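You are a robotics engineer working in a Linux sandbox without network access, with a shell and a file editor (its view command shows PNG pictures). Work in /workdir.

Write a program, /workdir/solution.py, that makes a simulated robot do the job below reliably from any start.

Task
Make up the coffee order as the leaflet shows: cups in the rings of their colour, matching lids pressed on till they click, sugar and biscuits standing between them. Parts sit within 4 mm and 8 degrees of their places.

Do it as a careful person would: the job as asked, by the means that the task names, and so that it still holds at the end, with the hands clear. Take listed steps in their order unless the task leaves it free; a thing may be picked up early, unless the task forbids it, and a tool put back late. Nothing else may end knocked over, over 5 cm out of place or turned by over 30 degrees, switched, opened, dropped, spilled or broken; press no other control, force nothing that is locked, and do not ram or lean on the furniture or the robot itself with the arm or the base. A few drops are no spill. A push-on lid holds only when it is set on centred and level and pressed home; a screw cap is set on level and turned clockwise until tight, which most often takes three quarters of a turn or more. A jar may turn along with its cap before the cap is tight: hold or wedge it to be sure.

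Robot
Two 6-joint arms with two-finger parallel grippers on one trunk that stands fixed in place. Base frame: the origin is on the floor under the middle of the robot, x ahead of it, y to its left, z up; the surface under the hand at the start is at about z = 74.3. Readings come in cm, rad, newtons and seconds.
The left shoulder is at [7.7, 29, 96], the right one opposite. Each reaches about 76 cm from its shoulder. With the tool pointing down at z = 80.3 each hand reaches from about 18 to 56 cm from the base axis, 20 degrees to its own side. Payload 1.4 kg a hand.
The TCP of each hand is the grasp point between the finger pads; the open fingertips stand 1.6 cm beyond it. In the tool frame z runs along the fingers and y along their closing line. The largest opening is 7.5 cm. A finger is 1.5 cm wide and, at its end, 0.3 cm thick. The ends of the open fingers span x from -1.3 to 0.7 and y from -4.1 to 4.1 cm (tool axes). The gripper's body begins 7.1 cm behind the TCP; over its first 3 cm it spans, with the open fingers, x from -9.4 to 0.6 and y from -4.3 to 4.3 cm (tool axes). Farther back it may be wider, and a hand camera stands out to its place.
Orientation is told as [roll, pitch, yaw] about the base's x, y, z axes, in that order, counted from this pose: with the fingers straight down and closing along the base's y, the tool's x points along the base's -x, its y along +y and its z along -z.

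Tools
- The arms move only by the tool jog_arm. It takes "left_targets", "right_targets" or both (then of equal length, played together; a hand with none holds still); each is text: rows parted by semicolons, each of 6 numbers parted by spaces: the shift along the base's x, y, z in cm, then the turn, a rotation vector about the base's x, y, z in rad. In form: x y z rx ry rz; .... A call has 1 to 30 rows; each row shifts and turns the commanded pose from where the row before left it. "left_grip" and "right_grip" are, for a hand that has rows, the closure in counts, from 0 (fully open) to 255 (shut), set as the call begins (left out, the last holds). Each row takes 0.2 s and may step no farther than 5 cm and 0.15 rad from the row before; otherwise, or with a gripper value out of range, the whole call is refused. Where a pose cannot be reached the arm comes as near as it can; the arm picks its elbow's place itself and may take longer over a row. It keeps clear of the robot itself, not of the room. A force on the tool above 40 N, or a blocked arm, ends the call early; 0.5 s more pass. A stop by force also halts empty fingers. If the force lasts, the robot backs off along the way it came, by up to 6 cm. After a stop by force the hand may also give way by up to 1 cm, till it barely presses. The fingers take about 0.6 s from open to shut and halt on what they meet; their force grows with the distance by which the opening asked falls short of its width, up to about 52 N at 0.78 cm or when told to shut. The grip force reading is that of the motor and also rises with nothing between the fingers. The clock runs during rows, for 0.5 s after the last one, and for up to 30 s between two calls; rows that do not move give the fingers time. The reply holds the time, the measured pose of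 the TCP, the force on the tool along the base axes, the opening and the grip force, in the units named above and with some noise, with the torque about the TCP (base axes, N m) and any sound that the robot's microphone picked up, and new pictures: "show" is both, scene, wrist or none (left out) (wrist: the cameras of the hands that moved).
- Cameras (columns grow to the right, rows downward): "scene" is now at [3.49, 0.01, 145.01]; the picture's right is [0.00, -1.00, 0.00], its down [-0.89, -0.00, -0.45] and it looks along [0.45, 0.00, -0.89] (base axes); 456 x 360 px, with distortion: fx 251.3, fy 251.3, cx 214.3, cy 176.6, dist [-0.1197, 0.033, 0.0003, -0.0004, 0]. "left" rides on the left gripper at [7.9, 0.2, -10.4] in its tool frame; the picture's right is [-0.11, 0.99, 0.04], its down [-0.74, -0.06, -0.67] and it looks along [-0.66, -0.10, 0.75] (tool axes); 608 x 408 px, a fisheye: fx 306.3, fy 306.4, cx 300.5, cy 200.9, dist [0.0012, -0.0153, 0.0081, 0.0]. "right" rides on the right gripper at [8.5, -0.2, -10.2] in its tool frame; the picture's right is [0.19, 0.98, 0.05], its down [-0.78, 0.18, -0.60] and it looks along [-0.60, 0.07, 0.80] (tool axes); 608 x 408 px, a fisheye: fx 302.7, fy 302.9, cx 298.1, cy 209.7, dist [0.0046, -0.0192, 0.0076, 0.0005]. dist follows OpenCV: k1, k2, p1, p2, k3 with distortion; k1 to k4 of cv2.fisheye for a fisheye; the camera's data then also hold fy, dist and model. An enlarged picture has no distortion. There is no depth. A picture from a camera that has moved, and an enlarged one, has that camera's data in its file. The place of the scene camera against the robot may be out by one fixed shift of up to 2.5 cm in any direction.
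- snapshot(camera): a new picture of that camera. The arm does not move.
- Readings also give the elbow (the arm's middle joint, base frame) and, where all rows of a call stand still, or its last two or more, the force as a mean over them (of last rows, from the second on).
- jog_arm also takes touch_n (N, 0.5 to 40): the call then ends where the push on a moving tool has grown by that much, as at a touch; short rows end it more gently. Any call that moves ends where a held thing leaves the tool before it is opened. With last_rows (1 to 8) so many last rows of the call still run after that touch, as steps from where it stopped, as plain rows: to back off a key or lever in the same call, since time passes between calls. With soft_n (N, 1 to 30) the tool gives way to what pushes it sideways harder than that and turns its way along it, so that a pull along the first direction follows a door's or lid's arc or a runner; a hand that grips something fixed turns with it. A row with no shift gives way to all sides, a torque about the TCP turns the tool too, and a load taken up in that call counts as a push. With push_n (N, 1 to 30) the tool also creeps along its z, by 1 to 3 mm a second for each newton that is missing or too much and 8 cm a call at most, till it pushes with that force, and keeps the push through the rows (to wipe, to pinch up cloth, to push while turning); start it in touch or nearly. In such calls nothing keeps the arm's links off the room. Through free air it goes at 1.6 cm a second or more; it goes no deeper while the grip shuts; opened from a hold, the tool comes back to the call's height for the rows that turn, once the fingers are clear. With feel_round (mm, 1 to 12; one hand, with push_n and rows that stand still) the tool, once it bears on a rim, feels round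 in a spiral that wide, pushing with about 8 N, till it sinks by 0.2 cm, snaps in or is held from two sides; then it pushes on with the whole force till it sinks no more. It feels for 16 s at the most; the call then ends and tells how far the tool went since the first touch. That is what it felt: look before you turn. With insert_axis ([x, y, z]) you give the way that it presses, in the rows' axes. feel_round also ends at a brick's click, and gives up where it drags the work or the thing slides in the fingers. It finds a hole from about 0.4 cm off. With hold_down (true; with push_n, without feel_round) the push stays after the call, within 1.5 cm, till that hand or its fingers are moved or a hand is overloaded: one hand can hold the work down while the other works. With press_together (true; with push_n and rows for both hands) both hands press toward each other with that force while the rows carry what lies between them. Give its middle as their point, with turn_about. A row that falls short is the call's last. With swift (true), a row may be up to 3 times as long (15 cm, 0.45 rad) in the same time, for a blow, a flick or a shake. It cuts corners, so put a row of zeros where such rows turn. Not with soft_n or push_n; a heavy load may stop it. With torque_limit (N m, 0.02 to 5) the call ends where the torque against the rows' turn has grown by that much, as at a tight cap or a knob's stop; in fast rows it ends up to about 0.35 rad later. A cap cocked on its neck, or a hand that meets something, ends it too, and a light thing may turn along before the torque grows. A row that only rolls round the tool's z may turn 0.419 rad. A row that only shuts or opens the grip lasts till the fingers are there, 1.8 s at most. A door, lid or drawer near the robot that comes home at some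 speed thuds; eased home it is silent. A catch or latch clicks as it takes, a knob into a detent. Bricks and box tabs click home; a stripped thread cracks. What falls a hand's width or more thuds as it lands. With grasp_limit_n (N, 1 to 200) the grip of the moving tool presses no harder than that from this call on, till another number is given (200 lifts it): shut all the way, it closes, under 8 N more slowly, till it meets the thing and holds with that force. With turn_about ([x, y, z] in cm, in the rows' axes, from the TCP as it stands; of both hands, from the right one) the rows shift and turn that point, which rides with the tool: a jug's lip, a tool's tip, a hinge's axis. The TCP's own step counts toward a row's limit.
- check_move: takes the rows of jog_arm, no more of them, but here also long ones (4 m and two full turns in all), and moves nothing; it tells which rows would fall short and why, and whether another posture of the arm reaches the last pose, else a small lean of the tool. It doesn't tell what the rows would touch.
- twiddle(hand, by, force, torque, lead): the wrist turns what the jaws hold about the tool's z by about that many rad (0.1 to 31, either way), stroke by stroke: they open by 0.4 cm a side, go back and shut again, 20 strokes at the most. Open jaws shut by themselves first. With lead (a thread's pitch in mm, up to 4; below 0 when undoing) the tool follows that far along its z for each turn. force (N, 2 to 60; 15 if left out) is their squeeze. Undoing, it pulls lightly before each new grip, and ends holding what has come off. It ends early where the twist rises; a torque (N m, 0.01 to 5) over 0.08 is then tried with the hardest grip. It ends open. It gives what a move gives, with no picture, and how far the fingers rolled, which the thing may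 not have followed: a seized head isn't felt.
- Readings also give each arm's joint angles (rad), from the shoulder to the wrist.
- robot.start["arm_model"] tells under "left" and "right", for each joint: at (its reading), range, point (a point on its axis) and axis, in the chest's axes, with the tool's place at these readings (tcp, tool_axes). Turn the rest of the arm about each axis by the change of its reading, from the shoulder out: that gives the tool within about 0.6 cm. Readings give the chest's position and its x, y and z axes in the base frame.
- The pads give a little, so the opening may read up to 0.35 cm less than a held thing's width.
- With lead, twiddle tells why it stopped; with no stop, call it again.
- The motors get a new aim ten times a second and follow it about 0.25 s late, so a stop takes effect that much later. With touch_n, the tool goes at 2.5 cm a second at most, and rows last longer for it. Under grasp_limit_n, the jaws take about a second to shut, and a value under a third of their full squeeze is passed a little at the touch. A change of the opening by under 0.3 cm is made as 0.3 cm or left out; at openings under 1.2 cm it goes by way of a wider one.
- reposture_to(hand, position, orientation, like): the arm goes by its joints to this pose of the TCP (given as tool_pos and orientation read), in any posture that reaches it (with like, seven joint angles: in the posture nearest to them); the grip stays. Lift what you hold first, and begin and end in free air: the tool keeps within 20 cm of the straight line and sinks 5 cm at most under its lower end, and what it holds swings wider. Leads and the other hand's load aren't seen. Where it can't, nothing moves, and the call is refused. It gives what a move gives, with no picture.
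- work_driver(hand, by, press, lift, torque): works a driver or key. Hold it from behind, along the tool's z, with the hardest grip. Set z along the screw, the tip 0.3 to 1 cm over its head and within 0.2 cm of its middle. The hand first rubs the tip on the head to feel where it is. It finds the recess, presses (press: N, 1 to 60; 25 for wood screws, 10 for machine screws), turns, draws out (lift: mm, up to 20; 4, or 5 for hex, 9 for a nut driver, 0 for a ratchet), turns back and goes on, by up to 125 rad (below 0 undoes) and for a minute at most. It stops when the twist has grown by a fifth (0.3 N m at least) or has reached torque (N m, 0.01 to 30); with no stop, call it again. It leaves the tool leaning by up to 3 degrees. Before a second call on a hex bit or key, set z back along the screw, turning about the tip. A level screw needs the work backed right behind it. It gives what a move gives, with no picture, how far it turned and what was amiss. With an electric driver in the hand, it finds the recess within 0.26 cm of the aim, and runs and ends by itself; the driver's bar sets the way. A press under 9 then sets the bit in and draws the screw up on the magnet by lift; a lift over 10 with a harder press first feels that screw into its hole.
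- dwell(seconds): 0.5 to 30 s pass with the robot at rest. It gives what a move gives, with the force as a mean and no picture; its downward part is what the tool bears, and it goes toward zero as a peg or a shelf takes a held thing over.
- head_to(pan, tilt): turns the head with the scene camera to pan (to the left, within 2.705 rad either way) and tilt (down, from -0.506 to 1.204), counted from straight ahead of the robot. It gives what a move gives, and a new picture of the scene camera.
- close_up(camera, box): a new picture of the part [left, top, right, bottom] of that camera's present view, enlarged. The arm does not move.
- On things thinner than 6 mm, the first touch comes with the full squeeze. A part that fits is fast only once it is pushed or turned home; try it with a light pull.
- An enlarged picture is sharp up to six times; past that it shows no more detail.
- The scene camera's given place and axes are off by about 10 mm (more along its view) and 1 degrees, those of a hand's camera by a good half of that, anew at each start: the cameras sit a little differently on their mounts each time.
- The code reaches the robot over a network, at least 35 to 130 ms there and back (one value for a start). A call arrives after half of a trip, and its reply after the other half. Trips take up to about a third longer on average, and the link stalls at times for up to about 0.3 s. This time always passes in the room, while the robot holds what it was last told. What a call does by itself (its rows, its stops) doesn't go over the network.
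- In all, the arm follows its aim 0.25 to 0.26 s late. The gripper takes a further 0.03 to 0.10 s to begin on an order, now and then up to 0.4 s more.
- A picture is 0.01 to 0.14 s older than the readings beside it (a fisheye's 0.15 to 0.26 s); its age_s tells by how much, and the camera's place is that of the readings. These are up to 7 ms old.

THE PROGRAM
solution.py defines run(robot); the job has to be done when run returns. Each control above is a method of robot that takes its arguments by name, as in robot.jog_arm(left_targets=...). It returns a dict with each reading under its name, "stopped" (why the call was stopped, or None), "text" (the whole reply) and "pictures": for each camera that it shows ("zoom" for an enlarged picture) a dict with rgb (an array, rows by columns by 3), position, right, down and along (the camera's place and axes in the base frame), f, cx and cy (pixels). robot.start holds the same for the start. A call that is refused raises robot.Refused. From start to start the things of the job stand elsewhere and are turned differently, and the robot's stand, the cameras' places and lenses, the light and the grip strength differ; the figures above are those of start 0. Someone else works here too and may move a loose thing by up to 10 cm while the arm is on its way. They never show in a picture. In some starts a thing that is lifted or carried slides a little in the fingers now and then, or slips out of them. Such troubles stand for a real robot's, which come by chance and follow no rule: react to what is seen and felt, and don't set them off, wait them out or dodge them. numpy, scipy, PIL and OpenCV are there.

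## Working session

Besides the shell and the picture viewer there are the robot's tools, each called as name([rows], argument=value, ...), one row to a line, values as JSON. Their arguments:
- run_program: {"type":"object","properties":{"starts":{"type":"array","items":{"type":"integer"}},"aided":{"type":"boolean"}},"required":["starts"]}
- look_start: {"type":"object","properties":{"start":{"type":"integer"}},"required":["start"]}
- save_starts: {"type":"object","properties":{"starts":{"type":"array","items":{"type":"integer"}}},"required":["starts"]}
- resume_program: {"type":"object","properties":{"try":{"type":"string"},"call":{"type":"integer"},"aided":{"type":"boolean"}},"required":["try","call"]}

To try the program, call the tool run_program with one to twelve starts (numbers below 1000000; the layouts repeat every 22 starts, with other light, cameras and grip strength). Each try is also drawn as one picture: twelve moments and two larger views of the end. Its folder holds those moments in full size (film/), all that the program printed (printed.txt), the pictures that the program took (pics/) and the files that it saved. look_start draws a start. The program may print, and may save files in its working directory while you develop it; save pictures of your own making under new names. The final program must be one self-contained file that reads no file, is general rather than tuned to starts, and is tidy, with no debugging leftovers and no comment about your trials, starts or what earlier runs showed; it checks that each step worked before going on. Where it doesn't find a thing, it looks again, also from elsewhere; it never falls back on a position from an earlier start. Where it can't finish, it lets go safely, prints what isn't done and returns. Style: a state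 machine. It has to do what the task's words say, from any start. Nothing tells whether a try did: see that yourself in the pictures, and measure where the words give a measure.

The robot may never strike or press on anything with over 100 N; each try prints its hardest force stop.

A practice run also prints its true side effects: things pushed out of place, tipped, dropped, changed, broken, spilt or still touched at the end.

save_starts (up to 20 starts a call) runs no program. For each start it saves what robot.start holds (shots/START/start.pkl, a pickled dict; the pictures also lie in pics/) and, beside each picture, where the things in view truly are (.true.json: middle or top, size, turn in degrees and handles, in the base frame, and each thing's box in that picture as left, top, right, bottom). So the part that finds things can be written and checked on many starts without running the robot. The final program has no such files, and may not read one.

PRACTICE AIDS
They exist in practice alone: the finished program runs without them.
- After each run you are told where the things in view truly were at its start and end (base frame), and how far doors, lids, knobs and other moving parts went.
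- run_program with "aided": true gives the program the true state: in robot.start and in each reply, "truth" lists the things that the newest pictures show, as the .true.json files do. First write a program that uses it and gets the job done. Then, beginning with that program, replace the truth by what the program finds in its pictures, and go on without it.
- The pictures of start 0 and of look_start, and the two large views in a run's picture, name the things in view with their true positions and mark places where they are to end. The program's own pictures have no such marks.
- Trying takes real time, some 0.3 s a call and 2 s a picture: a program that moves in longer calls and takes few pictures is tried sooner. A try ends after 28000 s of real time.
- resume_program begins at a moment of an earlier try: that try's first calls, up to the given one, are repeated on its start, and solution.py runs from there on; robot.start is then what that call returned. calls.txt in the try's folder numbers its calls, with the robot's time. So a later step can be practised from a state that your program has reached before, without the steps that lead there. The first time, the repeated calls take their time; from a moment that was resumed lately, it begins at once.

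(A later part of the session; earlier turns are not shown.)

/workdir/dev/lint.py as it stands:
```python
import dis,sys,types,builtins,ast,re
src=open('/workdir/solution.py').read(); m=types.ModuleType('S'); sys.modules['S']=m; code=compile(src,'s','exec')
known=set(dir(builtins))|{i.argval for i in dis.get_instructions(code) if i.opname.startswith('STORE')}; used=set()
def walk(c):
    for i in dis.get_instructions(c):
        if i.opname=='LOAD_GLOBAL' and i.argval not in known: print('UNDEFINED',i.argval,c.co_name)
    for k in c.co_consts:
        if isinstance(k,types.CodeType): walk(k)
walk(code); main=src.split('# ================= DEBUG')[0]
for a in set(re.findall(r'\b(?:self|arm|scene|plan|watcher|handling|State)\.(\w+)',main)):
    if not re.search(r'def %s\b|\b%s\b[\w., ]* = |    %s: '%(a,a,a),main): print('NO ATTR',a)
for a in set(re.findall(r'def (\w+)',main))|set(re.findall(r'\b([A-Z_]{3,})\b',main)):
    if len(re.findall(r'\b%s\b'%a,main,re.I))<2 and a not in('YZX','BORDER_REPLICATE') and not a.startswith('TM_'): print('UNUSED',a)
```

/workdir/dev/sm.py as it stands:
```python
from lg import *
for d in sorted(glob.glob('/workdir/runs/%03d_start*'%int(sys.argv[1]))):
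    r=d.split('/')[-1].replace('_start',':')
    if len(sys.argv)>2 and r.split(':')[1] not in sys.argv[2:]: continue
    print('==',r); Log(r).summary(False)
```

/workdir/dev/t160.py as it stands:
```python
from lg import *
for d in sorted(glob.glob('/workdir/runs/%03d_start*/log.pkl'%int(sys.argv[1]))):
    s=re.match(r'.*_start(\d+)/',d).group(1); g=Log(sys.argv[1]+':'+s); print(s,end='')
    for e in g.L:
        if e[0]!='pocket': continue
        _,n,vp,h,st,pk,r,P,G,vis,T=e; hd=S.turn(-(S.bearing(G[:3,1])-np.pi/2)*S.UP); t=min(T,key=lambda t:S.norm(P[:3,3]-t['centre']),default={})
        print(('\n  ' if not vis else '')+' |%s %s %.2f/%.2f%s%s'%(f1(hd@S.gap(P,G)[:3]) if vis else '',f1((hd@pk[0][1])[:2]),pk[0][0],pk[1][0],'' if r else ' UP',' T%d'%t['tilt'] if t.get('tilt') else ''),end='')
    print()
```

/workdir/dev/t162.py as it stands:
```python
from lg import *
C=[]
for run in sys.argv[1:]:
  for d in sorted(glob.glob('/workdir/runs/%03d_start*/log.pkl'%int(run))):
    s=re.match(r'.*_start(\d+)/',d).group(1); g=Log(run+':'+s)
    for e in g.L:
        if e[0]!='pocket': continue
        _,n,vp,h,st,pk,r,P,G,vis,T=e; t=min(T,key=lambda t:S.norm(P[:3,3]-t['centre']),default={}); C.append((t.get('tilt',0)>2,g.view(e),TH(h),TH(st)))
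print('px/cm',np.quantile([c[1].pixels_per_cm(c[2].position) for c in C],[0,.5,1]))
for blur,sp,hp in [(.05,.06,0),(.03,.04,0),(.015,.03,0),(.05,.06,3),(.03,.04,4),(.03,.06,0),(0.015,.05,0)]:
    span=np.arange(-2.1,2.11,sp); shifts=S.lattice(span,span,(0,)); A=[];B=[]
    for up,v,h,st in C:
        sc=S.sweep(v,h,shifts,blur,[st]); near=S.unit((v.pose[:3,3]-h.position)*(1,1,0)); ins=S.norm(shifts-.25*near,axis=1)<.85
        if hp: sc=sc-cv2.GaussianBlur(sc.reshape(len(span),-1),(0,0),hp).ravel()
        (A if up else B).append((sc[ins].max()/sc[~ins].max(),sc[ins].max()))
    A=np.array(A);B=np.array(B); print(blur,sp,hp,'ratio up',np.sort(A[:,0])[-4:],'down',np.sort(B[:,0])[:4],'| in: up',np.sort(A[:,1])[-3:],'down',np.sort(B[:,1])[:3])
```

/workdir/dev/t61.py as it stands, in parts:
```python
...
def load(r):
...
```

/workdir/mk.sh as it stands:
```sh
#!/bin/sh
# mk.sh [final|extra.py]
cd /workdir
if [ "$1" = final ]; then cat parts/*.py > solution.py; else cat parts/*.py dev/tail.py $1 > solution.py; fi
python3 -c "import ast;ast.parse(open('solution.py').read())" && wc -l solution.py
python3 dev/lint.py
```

```bash
cd /workdir/dev && export OMP_NUM_THREADS=1 && python3 t160.py 47 | grep -E '^[0-9]|UP|T[0-9]'; python3 sm.py 47 | grep -v '^=='; sed -i 's/^for blur,sp,hp in .*/for blur,sp,hp in [(0.015,.05,0)]:/' t162.py; python3 t162.py 47
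```

```text
26
   | [0.0 -0.0] 0.47/0.24 |[0.1 -0.1 1.5] [1.5 0.6] 0.46/0.26 UP T10 |[0.3 -0.2 1.5] [0.0 -0.1] 0.82/0.22
440
441
445
446
447
448
449
450
451
452
554
   | [-0.2 -0.2] 0.52/0.29 |[0.0 -0.1 1.4] [1.1 0.5] 0.48/0.30 UP T9 |[0.2 0.2 1.0] [0.9 0.2] 0.53/0.28 UP T6 |[-0.4 -0.1 1.4] [0.5 -0.1] 0.55/0.31
#1 c135 sugar stick r m2.0 t0 l20>20 agddcmATIRC  
#1 c131 sugar stick l m1.8 t0 l20>20 agdcmATmATmATIRC  
#1 c133 sugar stick r m1.4 t0 l34>34 agdcmATmATIRC  
#0 c42 sugar stick r m2.0 t0 l20>20 agdcmATmATIRC  
#1 c160 sugar stick l m1.6 t0 l30>30 agdcmATmATIRC  
#1 c136 sugar stick l m1.8 t0 l20>20 agdcmATmATIRC  
#0 c42 sugar stick r m2.0 t0 l20>20 agdcmATmATIRC  
#0 c42 sugar stick r m2.0 t0 l20>20 agdcmATmATmATIRC  
#1 c136 sugar stick r m1.8 t0 l20>20 agdcmATmATmATIRC  
#1 c130 sugar stick l m1.6 t0 l30>30 agdcmATmATIRC  
#0 c44 sugar stick l m2.0 t0 l20>20 agdcmATmATIRC  
#1 c171 sugar stick r m2.0 t0 l20>20 agdddcmATmATIRC  
px/cm [46.15 53.82 58.6 ]
0.015 0.05 0 ratio up [0.34 0.59 0.62] down [1.82 1.97 2.   2.17] | in: up [0.16 0.3  0.31] down [0.47 0.52 0.53]
```

```bash
cd /workdir/dev && export OMP_NUM_THREADS=1 && cat > t163.py <<'E'
from lg import *
from multiprocessing import Pool
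def one(d):
    r,s=re.match(r'.*/(\d+)_start(\d+)/',d).groups(); L=pickle.load(open(d,'rb'))[0]; out=[]; n=0
    for e in L:
        if e[0]=='state':
            if e[2]=='thread': n+=1
            if e[2] in('choose',) and n: out.append((int(r),n)); n=0
    return out
if __name__=='__main__':
    D=[d for d in sorted(glob.glob('/workdir/runs/0*/log.pkl')) if int(d.split('/')[3][:3])>=33]
    with Pool(2) as P: O=sum(P.map(one,D),[])
    for r in sorted({o[0] for o in O}): print(r,np.bincount([o[1] for o in O if o[0]==r])[1:])
E
python3 t163.py
```

```text
33 [13  5  6  0  0  0  0  0  0  0  0  0  0  0  0  0  0  0  0  0  0  0  0  0  1]
34 [16  2  4  1  0  1]
35 [12  7  3  1  1]
46 [14  2  1  3]
47 [13  8  3]
```

```bash
cd /workdir && ./mk.sh final && awk 'length>100' solution.py; grep -n -i -E 'truth|pickle|debug|open\(' solution.py; md5sum solution.py; cp solution.py dev/final_048.py; rm -rf dev/parts_048; cp -r parts dev/parts_048
```

```text
2290 solution.py
NO ATTR mean
UNUSED MORPH_OPEN
UNUSED ZYZ
UNUSED MORPH_CLOSE
UNUSED INTER_LINEAR
90c0f8936d67780254dd3d7dffdc5ccc  solution.py
```

run_program(starts=[564,565,566,567,568,569,570,571,572,573,576,585])

```text
start 564: the program ran to its end; ended at 1075 s after 745 calls; force stops 0; side effects: none; picture: runs/048_start564/film.png
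truly, at the start (base frame, cm): cup carrier middle [45.2, 10.0, 76.3], turned -165.0 degrees; black piccolo cup middle [31.8, 27.2, 77.9], turned 35.0 degrees; black piccolo cup middle [43.6, 25.9, 77.9], turned -68.0 degrees; white piccolo cup middle [39.3, -14.6, 77.9], turned -61.0 degrees; white piccolo cup middle [54.5, -4.4, 77.9], turned -70.0 degrees; wrapped biscuit middle [55.3, 32.4, 79.1], turned 107.0 degrees; sugar stick middle [53.5, 38.3, 79.2]; wrapped biscuit middle [70.0, -13.4, 79.1], turned 95.0 degrees; sugar stick middle [70.5, -19.6, 79.2]; black piccolo lid middle [28.0, 36.5, 75.5], turned -2.0 degrees; black piccolo lid middle [40.8, 40.2, 75.5], turned -11.0 degrees; white piccolo lid middle [37.1, -27.7, 75.5], turned -12.0 degrees; white piccolo lid middle [52.1, -15.2, 75.5], turned 77.0 degrees; sugar caddy middle [54.5, 35.2, 76.1], turned -73.0 degrees
truly, at the end (base frame, cm): cup carrier middle [45.4, 10.0, 76.3], turned -165.0 degrees; black piccolo cup middle [54.4, 7.4, 78.3], turned 47.0 degrees; black piccolo cup middle [51.8, 16.8, 78.3], turned -79.0 degrees; white piccolo cup middle [38.9, 3.4, 78.3], turned -46.0 degrees; white piccolo cup middle [36.3, 12.5, 78.3], turned -48.0 degrees; wrapped biscuit middle [43.9, 16.2, 78.8], turned 13.0 degrees; sugar stick middle [44.9, 12.2, 79.0]; wrapped biscuit middle [47.1, 3.8, 78.8], turned -166.0 degrees; sugar stick middle [45.9, 8.0, 79.0]; black piccolo lid middle [51.8, 16.8, 81.8], turned -79.0 degrees; black piccolo lid middle [54.4, 7.4, 81.8], turned -47.0 degrees; white piccolo lid middle [38.9, 3.4, 81.8], turned 28.0 degrees; white piccolo lid middle [36.3, 12.5, 81.8], turned 108.0 degrees
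truly, parts that move: label print key slides from 0 (shut) to 3 (open) mm: -0 at the start, -0 to -0 on the way, -0 at the end
The order is made up.

start 565: the program ran to its end; ended at 1022 s after 746 calls; force stops 0; side effects: none; picture: runs/048_start565/film.png
truly, at the start (base frame, cm): cup carrier middle [49.2, 3.6, 75.9], turned 1.0 degrees; black piccolo cup middle [40.4, 20.3, 77.5], turned -98.0 degrees; black piccolo cup middle [50.9, 24.9, 77.5], turned -94.0 degrees; white piccolo cup middle [37.5, -18.7, 77.5], turned -82.0 degrees; white piccolo cup middle [54.1, -13.6, 77.5], turned -82.0 degrees; wrapped biscuit middle [62.9, 27.3, 78.6], turned 99.0 degrees; sugar stick middle [61.9, 33.2, 78.7]; wrapped biscuit middle [56.2, -23.1, 78.6], turned 99.0 degrees; sugar stick middle [57.1, -29.0, 78.7]; black piccolo lid middle [38.3, 41.3, 75.2], turned -105.0 degrees; black piccolo lid middle [50.9, 35.8, 75.2], turned -37.0 degrees; white piccolo lid middle [34.2, -34.1, 75.2], turned -4.0 degrees; white piccolo lid middle [47.8, -31.3, 75.2], turned 41.0 degrees; sugar caddy middle [62.4, 30.0, 75.7], turned -81.0 degrees; sugar caddy middle [56.6, -25.8, 75.7], turned -81.0 degrees
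truly, at the end (base frame, cm): cup carrier middle [49.8, 3.8, 75.9], turned 2.0 degrees; black piccolo cup middle [42.1, -1.1, 77.9], turned -119.0 degrees; black piccolo cup middle [42.0, 8.0, 77.9], turned -121.0 degrees; white piccolo cup middle [57.6, 8.6, 77.9], turned -49.0 degrees; white piccolo cup middle [57.7, -0.6, 77.9], turned -75.0 degrees; wrapped biscuit middle [49.6, 10.0, 78.4], turned 1.0 degrees; sugar stick middle [49.8, 5.8, 78.5]; wrapped biscuit middle [50.1, -2.4, 78.4], turned -178.0 degrees; sugar stick middle [49.9, 1.7, 78.5]; black piccolo lid middle [42.0, 8.0, 81.3], turned -154.0 degrees; black piccolo lid middle [42.1, -1.1, 81.3], turned -76.0 degrees; white piccolo lid middle [57.6, 8.6, 81.3], turned 80.0 degrees; white piccolo lid middle [57.7, -0.6, 81.3], turned 66.0 degrees
The order is made up.

start 566: the program ran to its end; ended at 1090 s after 842 calls; force stops 0; side effects: none; picture: runs/048_start566/film.png
truly, at the start (base frame, cm): cup carrier middle [42.4, 4.1, 75.8], turned -7.0 degrees; black piccolo cup middle [36.7, 21.8, 77.5], turned 67.0 degrees; black piccolo cup middle [49.0, 22.2, 77.5], turned -57.0 degrees; white piccolo cup middle [35.9, -17.0, 77.5], turned -133.0 degrees; white piccolo cup middle [47.5, -19.0, 77.5], turned 152.0 degrees; wrapped biscuit middle [59.0, 24.2, 78.7], turned 89.0 degrees; sugar stick middle [59.1, 30.6, 78.8]; wrapped biscuit middle [58.1, -16.5, 78.7], turned 78.0 degrees; sugar stick middle [56.7, -22.7, 78.8]; black piccolo lid middle [34.0, 33.6, 75.1], turned -91.0 degrees; black piccolo lid middle [44.9, 37.1, 75.1], turned -42.0 degrees; white piccolo lid middle [36.5, -33.2, 75.1], turned 85.0 degrees; white piccolo lid middle [47.8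, -37.7, 75.1], turned 74.0 degrees; sugar caddy middle [57.5, -19.4, 75.6], turned -102.0 degrees; sugar caddy middle [59.1, 27.2, 75.6], turned -91.0 degrees
truly, at the end (base frame, cm): cup carrier middle [42.8, 4.1, 75.8], turned -7.0 degrees; black piccolo cup middle [35.0, 9.9, 77.9], turned 50.0 degrees; black piccolo cup middle [34.1, 0.1, 77.9], turned -86.0 degrees; white piccolo cup middle [51.7, 7.9, 77.9], turned -102.0 degrees; white piccolo cup middle [50.6, -1.6, 77.9], turned 171.0 degrees; wrapped biscuit middle [43.7, 10.6, 78.5], turned -6.0 degrees; sugar stick middle [43.0, 6.3, 78.6]; wrapped biscuit middle [41.9, -2.5, 78.5], turned 174.0 degrees; sugar stick middle [42.4, 1.8, 78.6]; black piccolo lid middle [35.0, 9.9, 81.6], turned -129.0 degrees; black piccolo lid middle [34.1, 0.1, 81.5], turned -99.0 degrees; white piccolo lid middle [50.6, -1.6, 81.5], turned 120.0 degrees; white piccolo lid middle [51.7, 7.9, 81.5], turned 132.0 degrees
The order is made up.

start 567: the program ran to its end; ended at 1212 s after 1033 calls; force stops 0; side effects: none; picture: runs/048_start567/film.png
truly, at the start (base frame, cm): cup carrier middle [34.6, 5.3, 76.0], turned -86.0 degrees; black piccolo cup middle [27.4, 26.1, 77.6], turned -84.0 degrees; black piccolo cup middle [48.5, 26.0, 77.6], turned -115.0 degrees; white piccolo cup middle [39.4, -15.8, 77.6], turned -82.0 degrees; white piccolo cup middle [54.9, -6.1, 77.6], turned -54.0 degrees; wrapped biscuit middle [66.5, 25.0, 78.7], turned 74.0 degrees; sugar stick middle [68.2, 30.9, 78.9]; wrapped biscuit middle [56.9, -17.6, 78.7], turned 93.0 degrees; sugar stick middle [57.2, -23.6, 78.9]; black piccolo lid middle [35.2, 35.1, 75.3], turned -117.0 degrees;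 black piccolo lid middle [49.8, 39.9, 75.3], turned -30.0 degrees; white piccolo lid middle [32.5, -28.4, 75.3], turned 30.0 degrees; white piccolo lid middle [44.4, -30.9, 75.3], turned 51.0 degrees; sugar caddy middle [57.0, -20.4, 75.8], turned -87.0 degrees; sugar caddy middle [67.3, 27.8, 75.8], turned -106.0 degrees; leaflet middle [73.7, -3.0, 88.6], turned -90.0 degrees
truly, at the end (base frame, cm): cup carrier middle [35.0, 5.3, 76.0], turned -87.0 degrees; black piccolo cup middle [30.0, 12.7, 78.0], turned -99.0 degrees; black piccolo cup middle [39.3, 13.4, 78.0], turned -138.0 degrees; white piccolo cup middle [40.2, -2.3, 78.0], turned -63.0 degrees; white piccolo cup middle [30.9, -2.9, 78.0], turned -18.0 degrees; wrapped biscuit middle [41.2, 5.6, 78.5], turned 92.0 degrees; sugar stick middle [32.9, 5.3, 78.6]; wrapped biscuit middle [28.7, 5.1, 78.5], turned 94.0 degrees; sugar stick middle [37.1, 5.5, 78.7]; black piccolo lid middle [39.3, 13.4, 81.5], turned -147.0 degrees; black piccolo lid middle [30.0, 12.7, 81.5], turned -83.0 degrees; white piccolo lid middle [40.2, -2.3, 81.5], turned 56.0 degrees; white piccolo lid middle [30.9, -2.9, 81.5], turned 98.0 degrees
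The order is made up.

start 568: the program ran to its end; ended at 1047 s after 815 calls; force stops 0; side effects: none; picture: runs/048_start568/film.png
truly, at the start (base frame, cm): cup carrier middle [33.0, 3.0, 76.0], turned 79.0 degrees; black piccolo cup middle [32.7, 22.4, 77.5], turned -85.0 degrees; black piccolo cup middle [52.5, 11.3, 77.5], turned -80.0 degrees; white piccolo cup middle [24.6, -16.8, 77.5], turned -107.0 degrees; white piccolo cup middle [33.8, -18.5, 77.5], turned -103.0 degrees; wrapped biscuit middle [43.7, 19.4, 78.6], turned 77.0 degrees; sugar stick middle [45.0, 25.1, 78.7]; wrapped biscuit middle [54.7, -24.5, 78.6], turned 95.0 degrees; sugar stick middle [55.2, -30.3, 78.7]; black piccolo lid middle [34.5, 37.3, 75.3], turned -87.0 degrees; black piccolo lid middle [50.3, 37.6, 75.3], turned -63.0 degrees; white piccolo lid middle [27.3, -32.3, 75.3], turned -8.0 degrees; white piccolo lid middle [39.0, -30.9, 75.3], turned -65.0 degrees; sugar caddy middle [44.3, 22.0, 75.8], turned -103.0 degrees; sugar caddy middle [55.0, -27.2, 75.8], turned -85.0 degrees; leaflet middle [69.0, 1.4, 88.6], turned -91.0 degrees
truly, at the end (base frame, cm): cup carrier middle [33.2, 3.0, 76.0], turned 79.0 degrees; black piccolo cup middle [27.3, -3.6, 77.9], turned -130.0 degrees; black piccolo cup middle [36.3, -5.3, 77.9], turned -116.0 degrees; white piccolo cup middle [39.2, 9.5, 77.9], turned -29.0 degrees; white piccolo cup middle [30.2, 11.3, 77.9], turned -64.0 degrees; wrapped biscuit middle [39.2, 1.8, 78.4], turned 79.0 degrees; sugar stick middle [35.2, 2.6, 78.5]; wrapped biscuit middle [27.3, 4.2, 78.4], turned 80.0 degrees; sugar stick middle [31.3, 3.4, 78.5]; black piccolo lid middle [36.3, -5.3, 81.2],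 turned -150.0 degrees; black piccolo lid middle [27.3, -3.6, 81.2], turned -130.0 degrees; white piccolo lid middle [39.2, 9.5, 81.2], turned 108.0 degrees; white piccolo lid middle [30.2, 11.3, 81.2], turned -10.0 degrees; sugar caddy middle [44.3, 22.0, 75.8], turned -103.0 degrees
The order is made up.

start 569: the program ran to its end; ended at 1040 s after 701 calls; force stops 0; side effects: none; picture: runs/048_start569/film.png
truly, at the start (base frame, cm): cup carrier middle [42.6, 8.4, 75.5], turned 97.0 degrees; black piccolo cup middle [31.5, 32.6, 77.0], turned -56.0 degrees; black piccolo cup middle [42.3, 30.8, 77.0], turned -151.0 degrees; white piccolo cup middle [29.0, -12.0, 77.0], turned -130.0 degrees; white piccolo cup middle [48.4, -10.1, 77.0], turned -76.0 degrees; wrapped biscuit middle [57.9, 37.1, 78.0], turned 75.0 degrees; sugar stick middle [59.4, 42.5, 78.1]; wrapped biscuit middle [55.9, -17.9, 78.0], turned 112.0 degrees; sugar stick middle [57.9, -23.2, 78.1]; black piccolo lid middle [28.7, 42.2, 74.8], turned -121.0 degrees; black piccolo lid middle [46.8, 40.4, 74.8], turned -71.0 degrees; white piccolo lid middle [32.8, -27.6, 74.8], turned -14.0 degrees; white piccolo lid middle [48.7, -24.0, 74.8], turned 77.0 degrees; sugar caddy middle [56.8, -20.4, 75.3], turned -68.0 degrees; sugar caddy middle [58.6, 39.7, 75.3], turned -105.0 degrees
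truly, at the end (base frame, cm): cup carrier middle [43.2, 8.6, 75.5], turned 97.0 degrees; black piccolo cup middle [40.0, 0.8, 77.4], turned -132.0 degrees; black piccolo cup middle [48.5, 2.0, 77.4], turned -180.0 degrees; white piccolo cup middle [38.2, 15.2, 77.4], turned -85.0 degrees; white piccolo cup middle [46.7, 16.5, 77.4], turned -55.0 degrees; wrapped biscuit middle [37.5, 7.9, 77.8], turned 98.0 degrees; sugar stick middle [45.2, 8.9, 78.0]; wrapped biscuit middle [48.9, 9.3, 77.8], turned 98.0 degrees; sugar stick middle [41.3, 8.4, 78.0]; black piccolo lid middle [48.5, 2.0, 80.5], turned 149.0 degrees; black piccolo lid middle [40.0, 0.8, 80.5], turned -137.0 degrees; white piccolo lid middle [46.7, 16.5, 80.5], turned 0.0 degrees; white piccolo lid middle [38.2, 15.2, 80.5], turned 117.0 degrees
The order is made up.

start 570: the program ran to its end; ended at 1010 s after 720 calls; force stops 0; side effects: none; picture: runs/048_start570/film.png
truly, at the start (base frame, cm): cup carrier middle [41.5, 3.2, 75.0], turned 78.0 degrees; black piccolo cup middle [37.5, 24.8, 76.5], turned -136.0 degrees; black piccolo cup middle [46.9, 22.0, 76.5], turned -79.0 degrees; white piccolo cup middle [37.4, -18.8, 76.5], turned -101.0 degrees; white piccolo cup middle [50.5, -17.2, 76.5], turned 75.0 degrees; wrapped biscuit middle [58.2, 29.1, 77.6], turned 65.0 degrees; sugar stick middle [60.6, 34.4, 77.7]; wrapped biscuit middle [71.3, -17.9, 77.6], turned -102.0 degrees; sugar stick middle [70.0, -23.5, 77.7]; black piccolo lid middle [34.5, 39.1, 74.3], turned -62.0 degrees; black piccolo lid middle [46.7, 35.3, 74.3], turned 32.0 degrees; white piccolo lid middle [35.8, -29.7, 74.3], turned 25.0 degrees; white piccolo lid middle [48.1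, -32.6, 74.3], turned 38.0 degrees; sugar caddy middle [59.3, 31.6, 74.8], turned -115.0 degrees; leaflet middle [73.4, 9.7, 86.7], turned -92.0 degrees
truly, at the end (base frame, cm): cup carrier middle [41.9, 3.3, 75.0], turned 78.0 degrees; black piccolo cup middle [44.8, -5.0, 76.9], turned -170.0 degrees; black piccolo cup middle [36.1, -3.2, 76.9], turned -119.0 degrees; white piccolo cup middle [39.2, 11.7, 76.9], turned -68.0 degrees; white piccolo cup middle [47.8, 9.7, 76.9], turned 105.0 degrees; wrapped biscuit middle [47.8, 2.0, 77.4], turned 78.0 degrees; sugar stick middle [39.8, 3.7, 77.5]; wrapped biscuit middle [36.1, 4.6, 77.4], turned -102.0 degrees; sugar stick middle [43.9, 2.9, 77.5]; black piccolo lid middle [36.1, -3.2, 80.2], turned -132.0 degrees; black piccolo lid middle [44.8, -5.0, 80.2], turned -13.0 degrees; white piccolo lid middle [39.2, 11.7, 80.2], turned 82.0 degrees; white piccolo lid middle [47.8, 9.7, 80.2], turned 82.0 degrees
The order is made up.

start 571: the program ran to its end; ended at 1137 s after 830 calls; force stops 0; side effects: none; picture: runs/048_start571/film.png
truly, at the start (base frame, cm): cup carrier middle [44.1, 11.4, 74.7], turned -6.0 degrees; black piccolo cup middle [29.5, 29.7, 76.4], turned -116.0 degrees; black piccolo cup middle [41.2, 26.6, 76.4], turned -97.0 degrees; white piccolo cup middle [35.1, -13.6, 76.4], turned -75.0 degrees; white piccolo cup middle [46.6, -14.6, 76.4], turned -83.0 degrees; wrapped biscuit middle [64.8, 29.4, 77.5], turned -87.0 degrees; sugar stick middle [64.8, 35.6, 77.7]; wrapped biscuit middle [57.5, -17.2, 77.5], turned -88.0 degrees; sugar stick middle [57.5, -23.6, 77.7]; black piccolo lid middle [34.4, 38.4, 73.9], turned -116.0 degrees; black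 piccolo lid middle [51.0, 29.7, 73.9], turned -29.0 degrees; white piccolo lid middle [29.1, -26.4, 73.9], turned 17.0 degrees; white piccolo lid middle [45.0, -24.2, 73.9], turned 90.0 degrees; sugar caddy middle [57.5, -20.2, 74.4], turned -90.0 degrees
truly, at the end (base frame, cm): cup carrier middle [44.5, 11.3, 74.7], turned -6.0 degrees; black piccolo cup middle [35.8, 7.3, 76.8], turned -112.0 degrees; black piccolo cup middle [37.0, 17.0, 76.8], turned -114.0 degrees; white piccolo cup middle [53.4, 15.2, 76.8], turned -42.0 degrees; white piccolo cup middle [52.3, 5.5, 76.8], turned -63.0 degrees; wrapped biscuit middle [45.4, 17.9, 77.3], turned 174.0 degrees; sugar stick middle [44.8, 13.5, 77.5]; wrapped biscuit middle [43.8, 4.8, 77.3], turned -5.0 degrees; sugar stick middle [44.3, 9.1, 77.5]; black piccolo lid middle [37.0, 17.0, 80.4], turned -151.0 degrees; black piccolo lid middle [35.8, 7.3, 80.4], turned -70.0 degrees; white piccolo lid middle [53.4, 15.2, 80.4], turned 71.0 degrees; white piccolo lid middle [52.3, 5.5, 80.4], turned 120.0 degrees
The order is made up.

start 572: the program ran to its end; ended at 1001 s after 779 calls; force stops 0; side effects: none; picture: runs/048_start572/film.png
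truly, at the start (base frame, cm): cup carrier middle [36.4, -2.5, 75.8], turned -16.0 degrees; black piccolo cup middle [26.2, 21.5, 77.4], turned -111.0 degrees; black piccolo cup middle [38.2, 18.6, 77.4], turned -131.0 degrees; white piccolo cup middle [30.1, -21.4, 77.4], turned -76.0 degrees; white piccolo cup middle [40.7, -23.2, 77.4], turned -111.0 degrees; wrapped biscuit middle [55.5, 23.0, 78.6], turned 103.0 degrees; sugar stick middle [54.1, 29.0, 78.7]; wrapped biscuit middle [54.0, -27.8, 78.6], turned 73.0 degrees; sugar stick middle [53.1, -33.9, 78.7]; black piccolo lid middle [34.5, 34.2, 75.1], turned -78.0 degrees; black piccolo lid middle [45.3, 30.6, 75.1], turned -50.0 degrees; white piccolo lid middle [25.1, -34.5, 75.1], turned -20.0 degrees; white piccolo lid middle [36.5, -37.2, 75.1], turned 7.0 degrees; sugar caddy middle [53.6, -30.7, 75.6], turned -99.0 degrees; sugar caddy middle [54.8, 25.8, 75.6], turned -77.0 degrees; leaflet middle [67.3, -2.8, 87.7], turned -99.0 degrees
truly, at the end (base frame, cm): cup carrier middle [36.7, -2.5, 75.8], turned -15.0 degrees; black piccolo cup middle [27.7, -5.0, 77.9], turned 172.0 degrees; black piccolo cup middle [30.4, 4.1, 77.9], turned -176.0 degrees; white piccolo cup middle [43.1, -9.0, 77.9], turned -90.0 degrees; white piccolo cup middle [45.7, 0.0, 77.9], turned -96.0 degrees; wrapped biscuit middle [35.0, -8.7, 78.4], turned -15.0 degrees; sugar stick middle [36.1, -4.6, 78.5]; wrapped biscuit middle [38.4, 3.7, 78.4], turned 166.0 degrees; sugar stick middle [37.3, -0.4, 78.5]; black piccolo lid middle [27.7, -5.0, 81.3], turned -148.0 degrees; black piccolo lid middle [30.4, 4.1, 81.3], turned -98.0 degrees; white piccolo lid middle [45.7, 0.0, 81.3], turned 113.0 degrees; white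 piccolo lid middle [43.1, -9.0, 81.3], turned 49.0 degrees; sugar caddy middle [53.4, -30.8, 75.6], turned -99.0 degrees
The order is made up.

start 573: the program ran to its end; ended at 985 s after 730 calls; force stops 0; side effects: none; picture: runs/048_start573/film.png
truly, at the start (base frame, cm): cup carrier middle [46.8, 9.0, 74.6], turned -96.0 degrees; black piccolo cup middle [32.0, 23.4, 76.1], turned -79.0 degrees; black piccolo cup middle [46.7, 28.8, 76.1], turned -94.0 degrees; white piccolo cup middle [32.3, -15.5, 76.1], turned -87.0 degrees; white piccolo cup middle [39.5, -18.3, 76.1], turned -111.0 degrees; wrapped biscuit middle [60.5, 31.5, 77.1], turned 132.0 degrees; sugar stick middle [56.6, 35.7, 77.2]; wrapped biscuit middle [61.7, -10.7, 77.1], turned 96.0 degrees; sugar stick middle [62.3, -16.3, 77.2]; black piccolo lid middle [32.7, 36.3, 73.9], turned -48.0 degrees; black piccolo lid middle [46.5, 38.6, 73.9], turned -71.0 degrees; white piccolo lid middle [40.4, -27.8, 73.9], turned -25.0 degrees; white piccolo lid middle [50.1, -28.4, 73.9], turned 67.0 degrees; sugar caddy middle [58.7, 33.4, 74.4], turned -48.0 degrees; sugar caddy middle [62.0, -13.3, 74.4], turned -84.0 degrees
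truly, at the end (base frame, cm): cup carrier middle [47.1, 9.1, 74.6], turned -96.0 degrees; black piccolo cup middle [52.1, 16.0, 76.4], turned -58.0 degrees; black piccolo cup middle [43.6, 16.8, 76.4], turned -117.0 degrees; white piccolo cup middle [50.8, 1.3, 76.5], turned -59.0 degrees; white piccolo cup middle [42.2, 2.2, 76.4], turned -98.0 degrees; wrapped biscuit middle [52.8, 8.6, 76.9], turned 84.0 degrees; sugar stick middle [49.1, 8.9, 77.0]; wrapped biscuit middle [41.2, 9.7, 76.9], turned 84.0 degrees; sugar stick middle [45.1, 9.3, 77.1]; black piccolo lid middle [52.1, 16.0, 79.7], turned -90.0 degrees; black piccolo lid middle [43.6, 16.8, 79.7], turned -102.0 degrees; white piccolo lid middle [50.8, 1.3, 79.7], turned 6.0 degrees; white piccolo lid middle [42.2, 2.2, 79.7], turned 101.0 degrees
The order is made up.

start 576: the program ran to its end; ended at 1054 s after 744 calls; force stops 0; side effects: none; picture: runs/048_start576/film.png
truly, at the start (base frame, cm): cup carrier middle [33.3, 2.5, 75.9], turned -115.0 degrees; black piccolo cup middle [31.3, 21.9, 77.5], turned -101.0 degrees; black piccolo cup middle [39.0, 22.6, 77.5], turned -105.0 degrees; white piccolo cup middle [24.7, -18.9, 77.5], turned 180.0 degrees; white piccolo cup middle [49.6, -16.5, 77.5], turned -111.0 degrees; wrapped biscuit middle [52.6, 22.5, 78.6], turned 108.0 degrees; sugar stick middle [50.6, 28.1, 78.7]; wrapped biscuit middle [52.8, -26.4, 78.6], turned 111.0 degrees; sugar stick middle [54.8, -31.9, 78.7]; black piccolo lid middle [31.3, 34.6, 75.2], turned -51.0 degrees; black piccolo lid middle [42.8, 34.0, 75.2], turned -155.0 degrees; white piccolo lid middle [23.8, -35.2, 75.2], turned 24.0 degrees; white piccolo lid middle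 [38.3, -27.7, 75.2], turned -6.0 degrees; sugar caddy middle [51.7, 25.1, 75.7], turned -70.0 degrees; leaflet middle [66.1, -1.1, 86.8], turned -88.0 degrees; sugar caddy middle [53.8, -29.0, 75.7], turned -69.0 degrees
truly, at the end (base frame, cm): cup carrier middle [33.6, 2.4, 75.9], turned -116.0 degrees; black piccolo cup middle [32.9, 11.3, 77.9], turned -97.0 degrees; black piccolo cup middle [41.1, 7.5, 77.9], turned -119.0 degrees; white piccolo cup middle [26.3, -2.7, 77.9], turned -166.0 degrees; white piccolo cup middle [34.4, -6.5, 77.9], turned -84.0 degrees; wrapped biscuit middle [39.2, -0.3, 78.4], turned 63.0 degrees; sugar stick middle [35.5, 1.5, 78.5]; wrapped biscuit middle [28.0, 5.2, 78.4], turned 64.0 degrees; sugar stick middle [31.8, 3.3, 78.5]; black piccolo lid middle [32.9, 11.3, 81.3], turned -119.0 degrees; black piccolo lid middle [41.1, 7.5, 81.3], turned 172.0 degrees; white piccolo lid middle [26.3, -2.7, 81.3], turned 133.0 degrees; white piccolo lid middle [34.4, -6.5, 81.3], turned 32.0 degrees
The order is made up.

start 585: the program ran to its end; ended at 975 s after 710 calls; force stops 0; side effects: none; picture: runs/048_start585/film.png
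truly, at the start (base frame, cm): cup carrier middle [41.5, 5.5, 75.4], turned -173.0 degrees; black piccolo cup middle [29.6, 24.2, 77.1], turned -79.0 degrees; black piccolo cup middle [46.2, 22.5, 77.1], turned -79.0 degrees; white piccolo cup middle [41.2, -8.8, 77.1], turned -73.0 degrees; white piccolo cup middle [52.6, -8.7, 77.1], turned -93.0 degrees; wrapped biscuit middle [56.6, 28.1, 78.2], turned 88.0 degrees; sugar stick middle [56.8, 34.3, 78.4]; wrapped biscuit middle [59.6, -16.8, 78.2], turned 102.0 degrees; sugar stick middle [60.8, -22.8, 78.3]; black piccolo lid middle [30.5, 34.0, 74.7], turned -46.0 degrees; black piccolo lid middle [41.0, 34.5, 74.7], turned -40.0 degrees; white piccolo lid middle [41.4, -32.0, 74.7], turned 10.0 degrees; white piccolo lid middle [51.5, -33.2, 74.7], turned 144.0 degrees; sugar caddy middle [56.7, 31.0, 75.2], turned -92.0 degrees
truly, at the end (base frame, cm): cup carrier middle [41.8, 5.5, 75.4], turned -174.0 degrees; black piccolo cup middle [49.4, 11.1, 77.5], turned -56.0 degrees; black piccolo cup middle [50.4, 1.5, 77.5], turned -96.0 degrees; white piccolo cup middle [33.2, 9.4, 77.5], turned -69.0 degrees; white piccolo cup middle [34.3, -0.1, 77.5], turned -79.0 degrees; wrapped biscuit middle [42.4, -0.8, 78.0], turned 5.0 degrees; sugar stick middle [41.5, 7.7, 78.2]; wrapped biscuit middle [41.1, 11.9, 78.0], turned -173.0 degrees; sugar stick middle [42.0, 3.4, 78.2]; black piccolo lid middle [49.4, 11.1, 81.0], turned -126.0 degrees; black piccolo lid middle [50.4, 1.5, 81.0], turned -73.0 degrees; white piccolo lid middle [33.2, 9.4, 81.0], turned 66.0 degrees; white piccolo lid middle [34.3, -0.1, 81.0], turned -168.0 degrees
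The order is made up.
```

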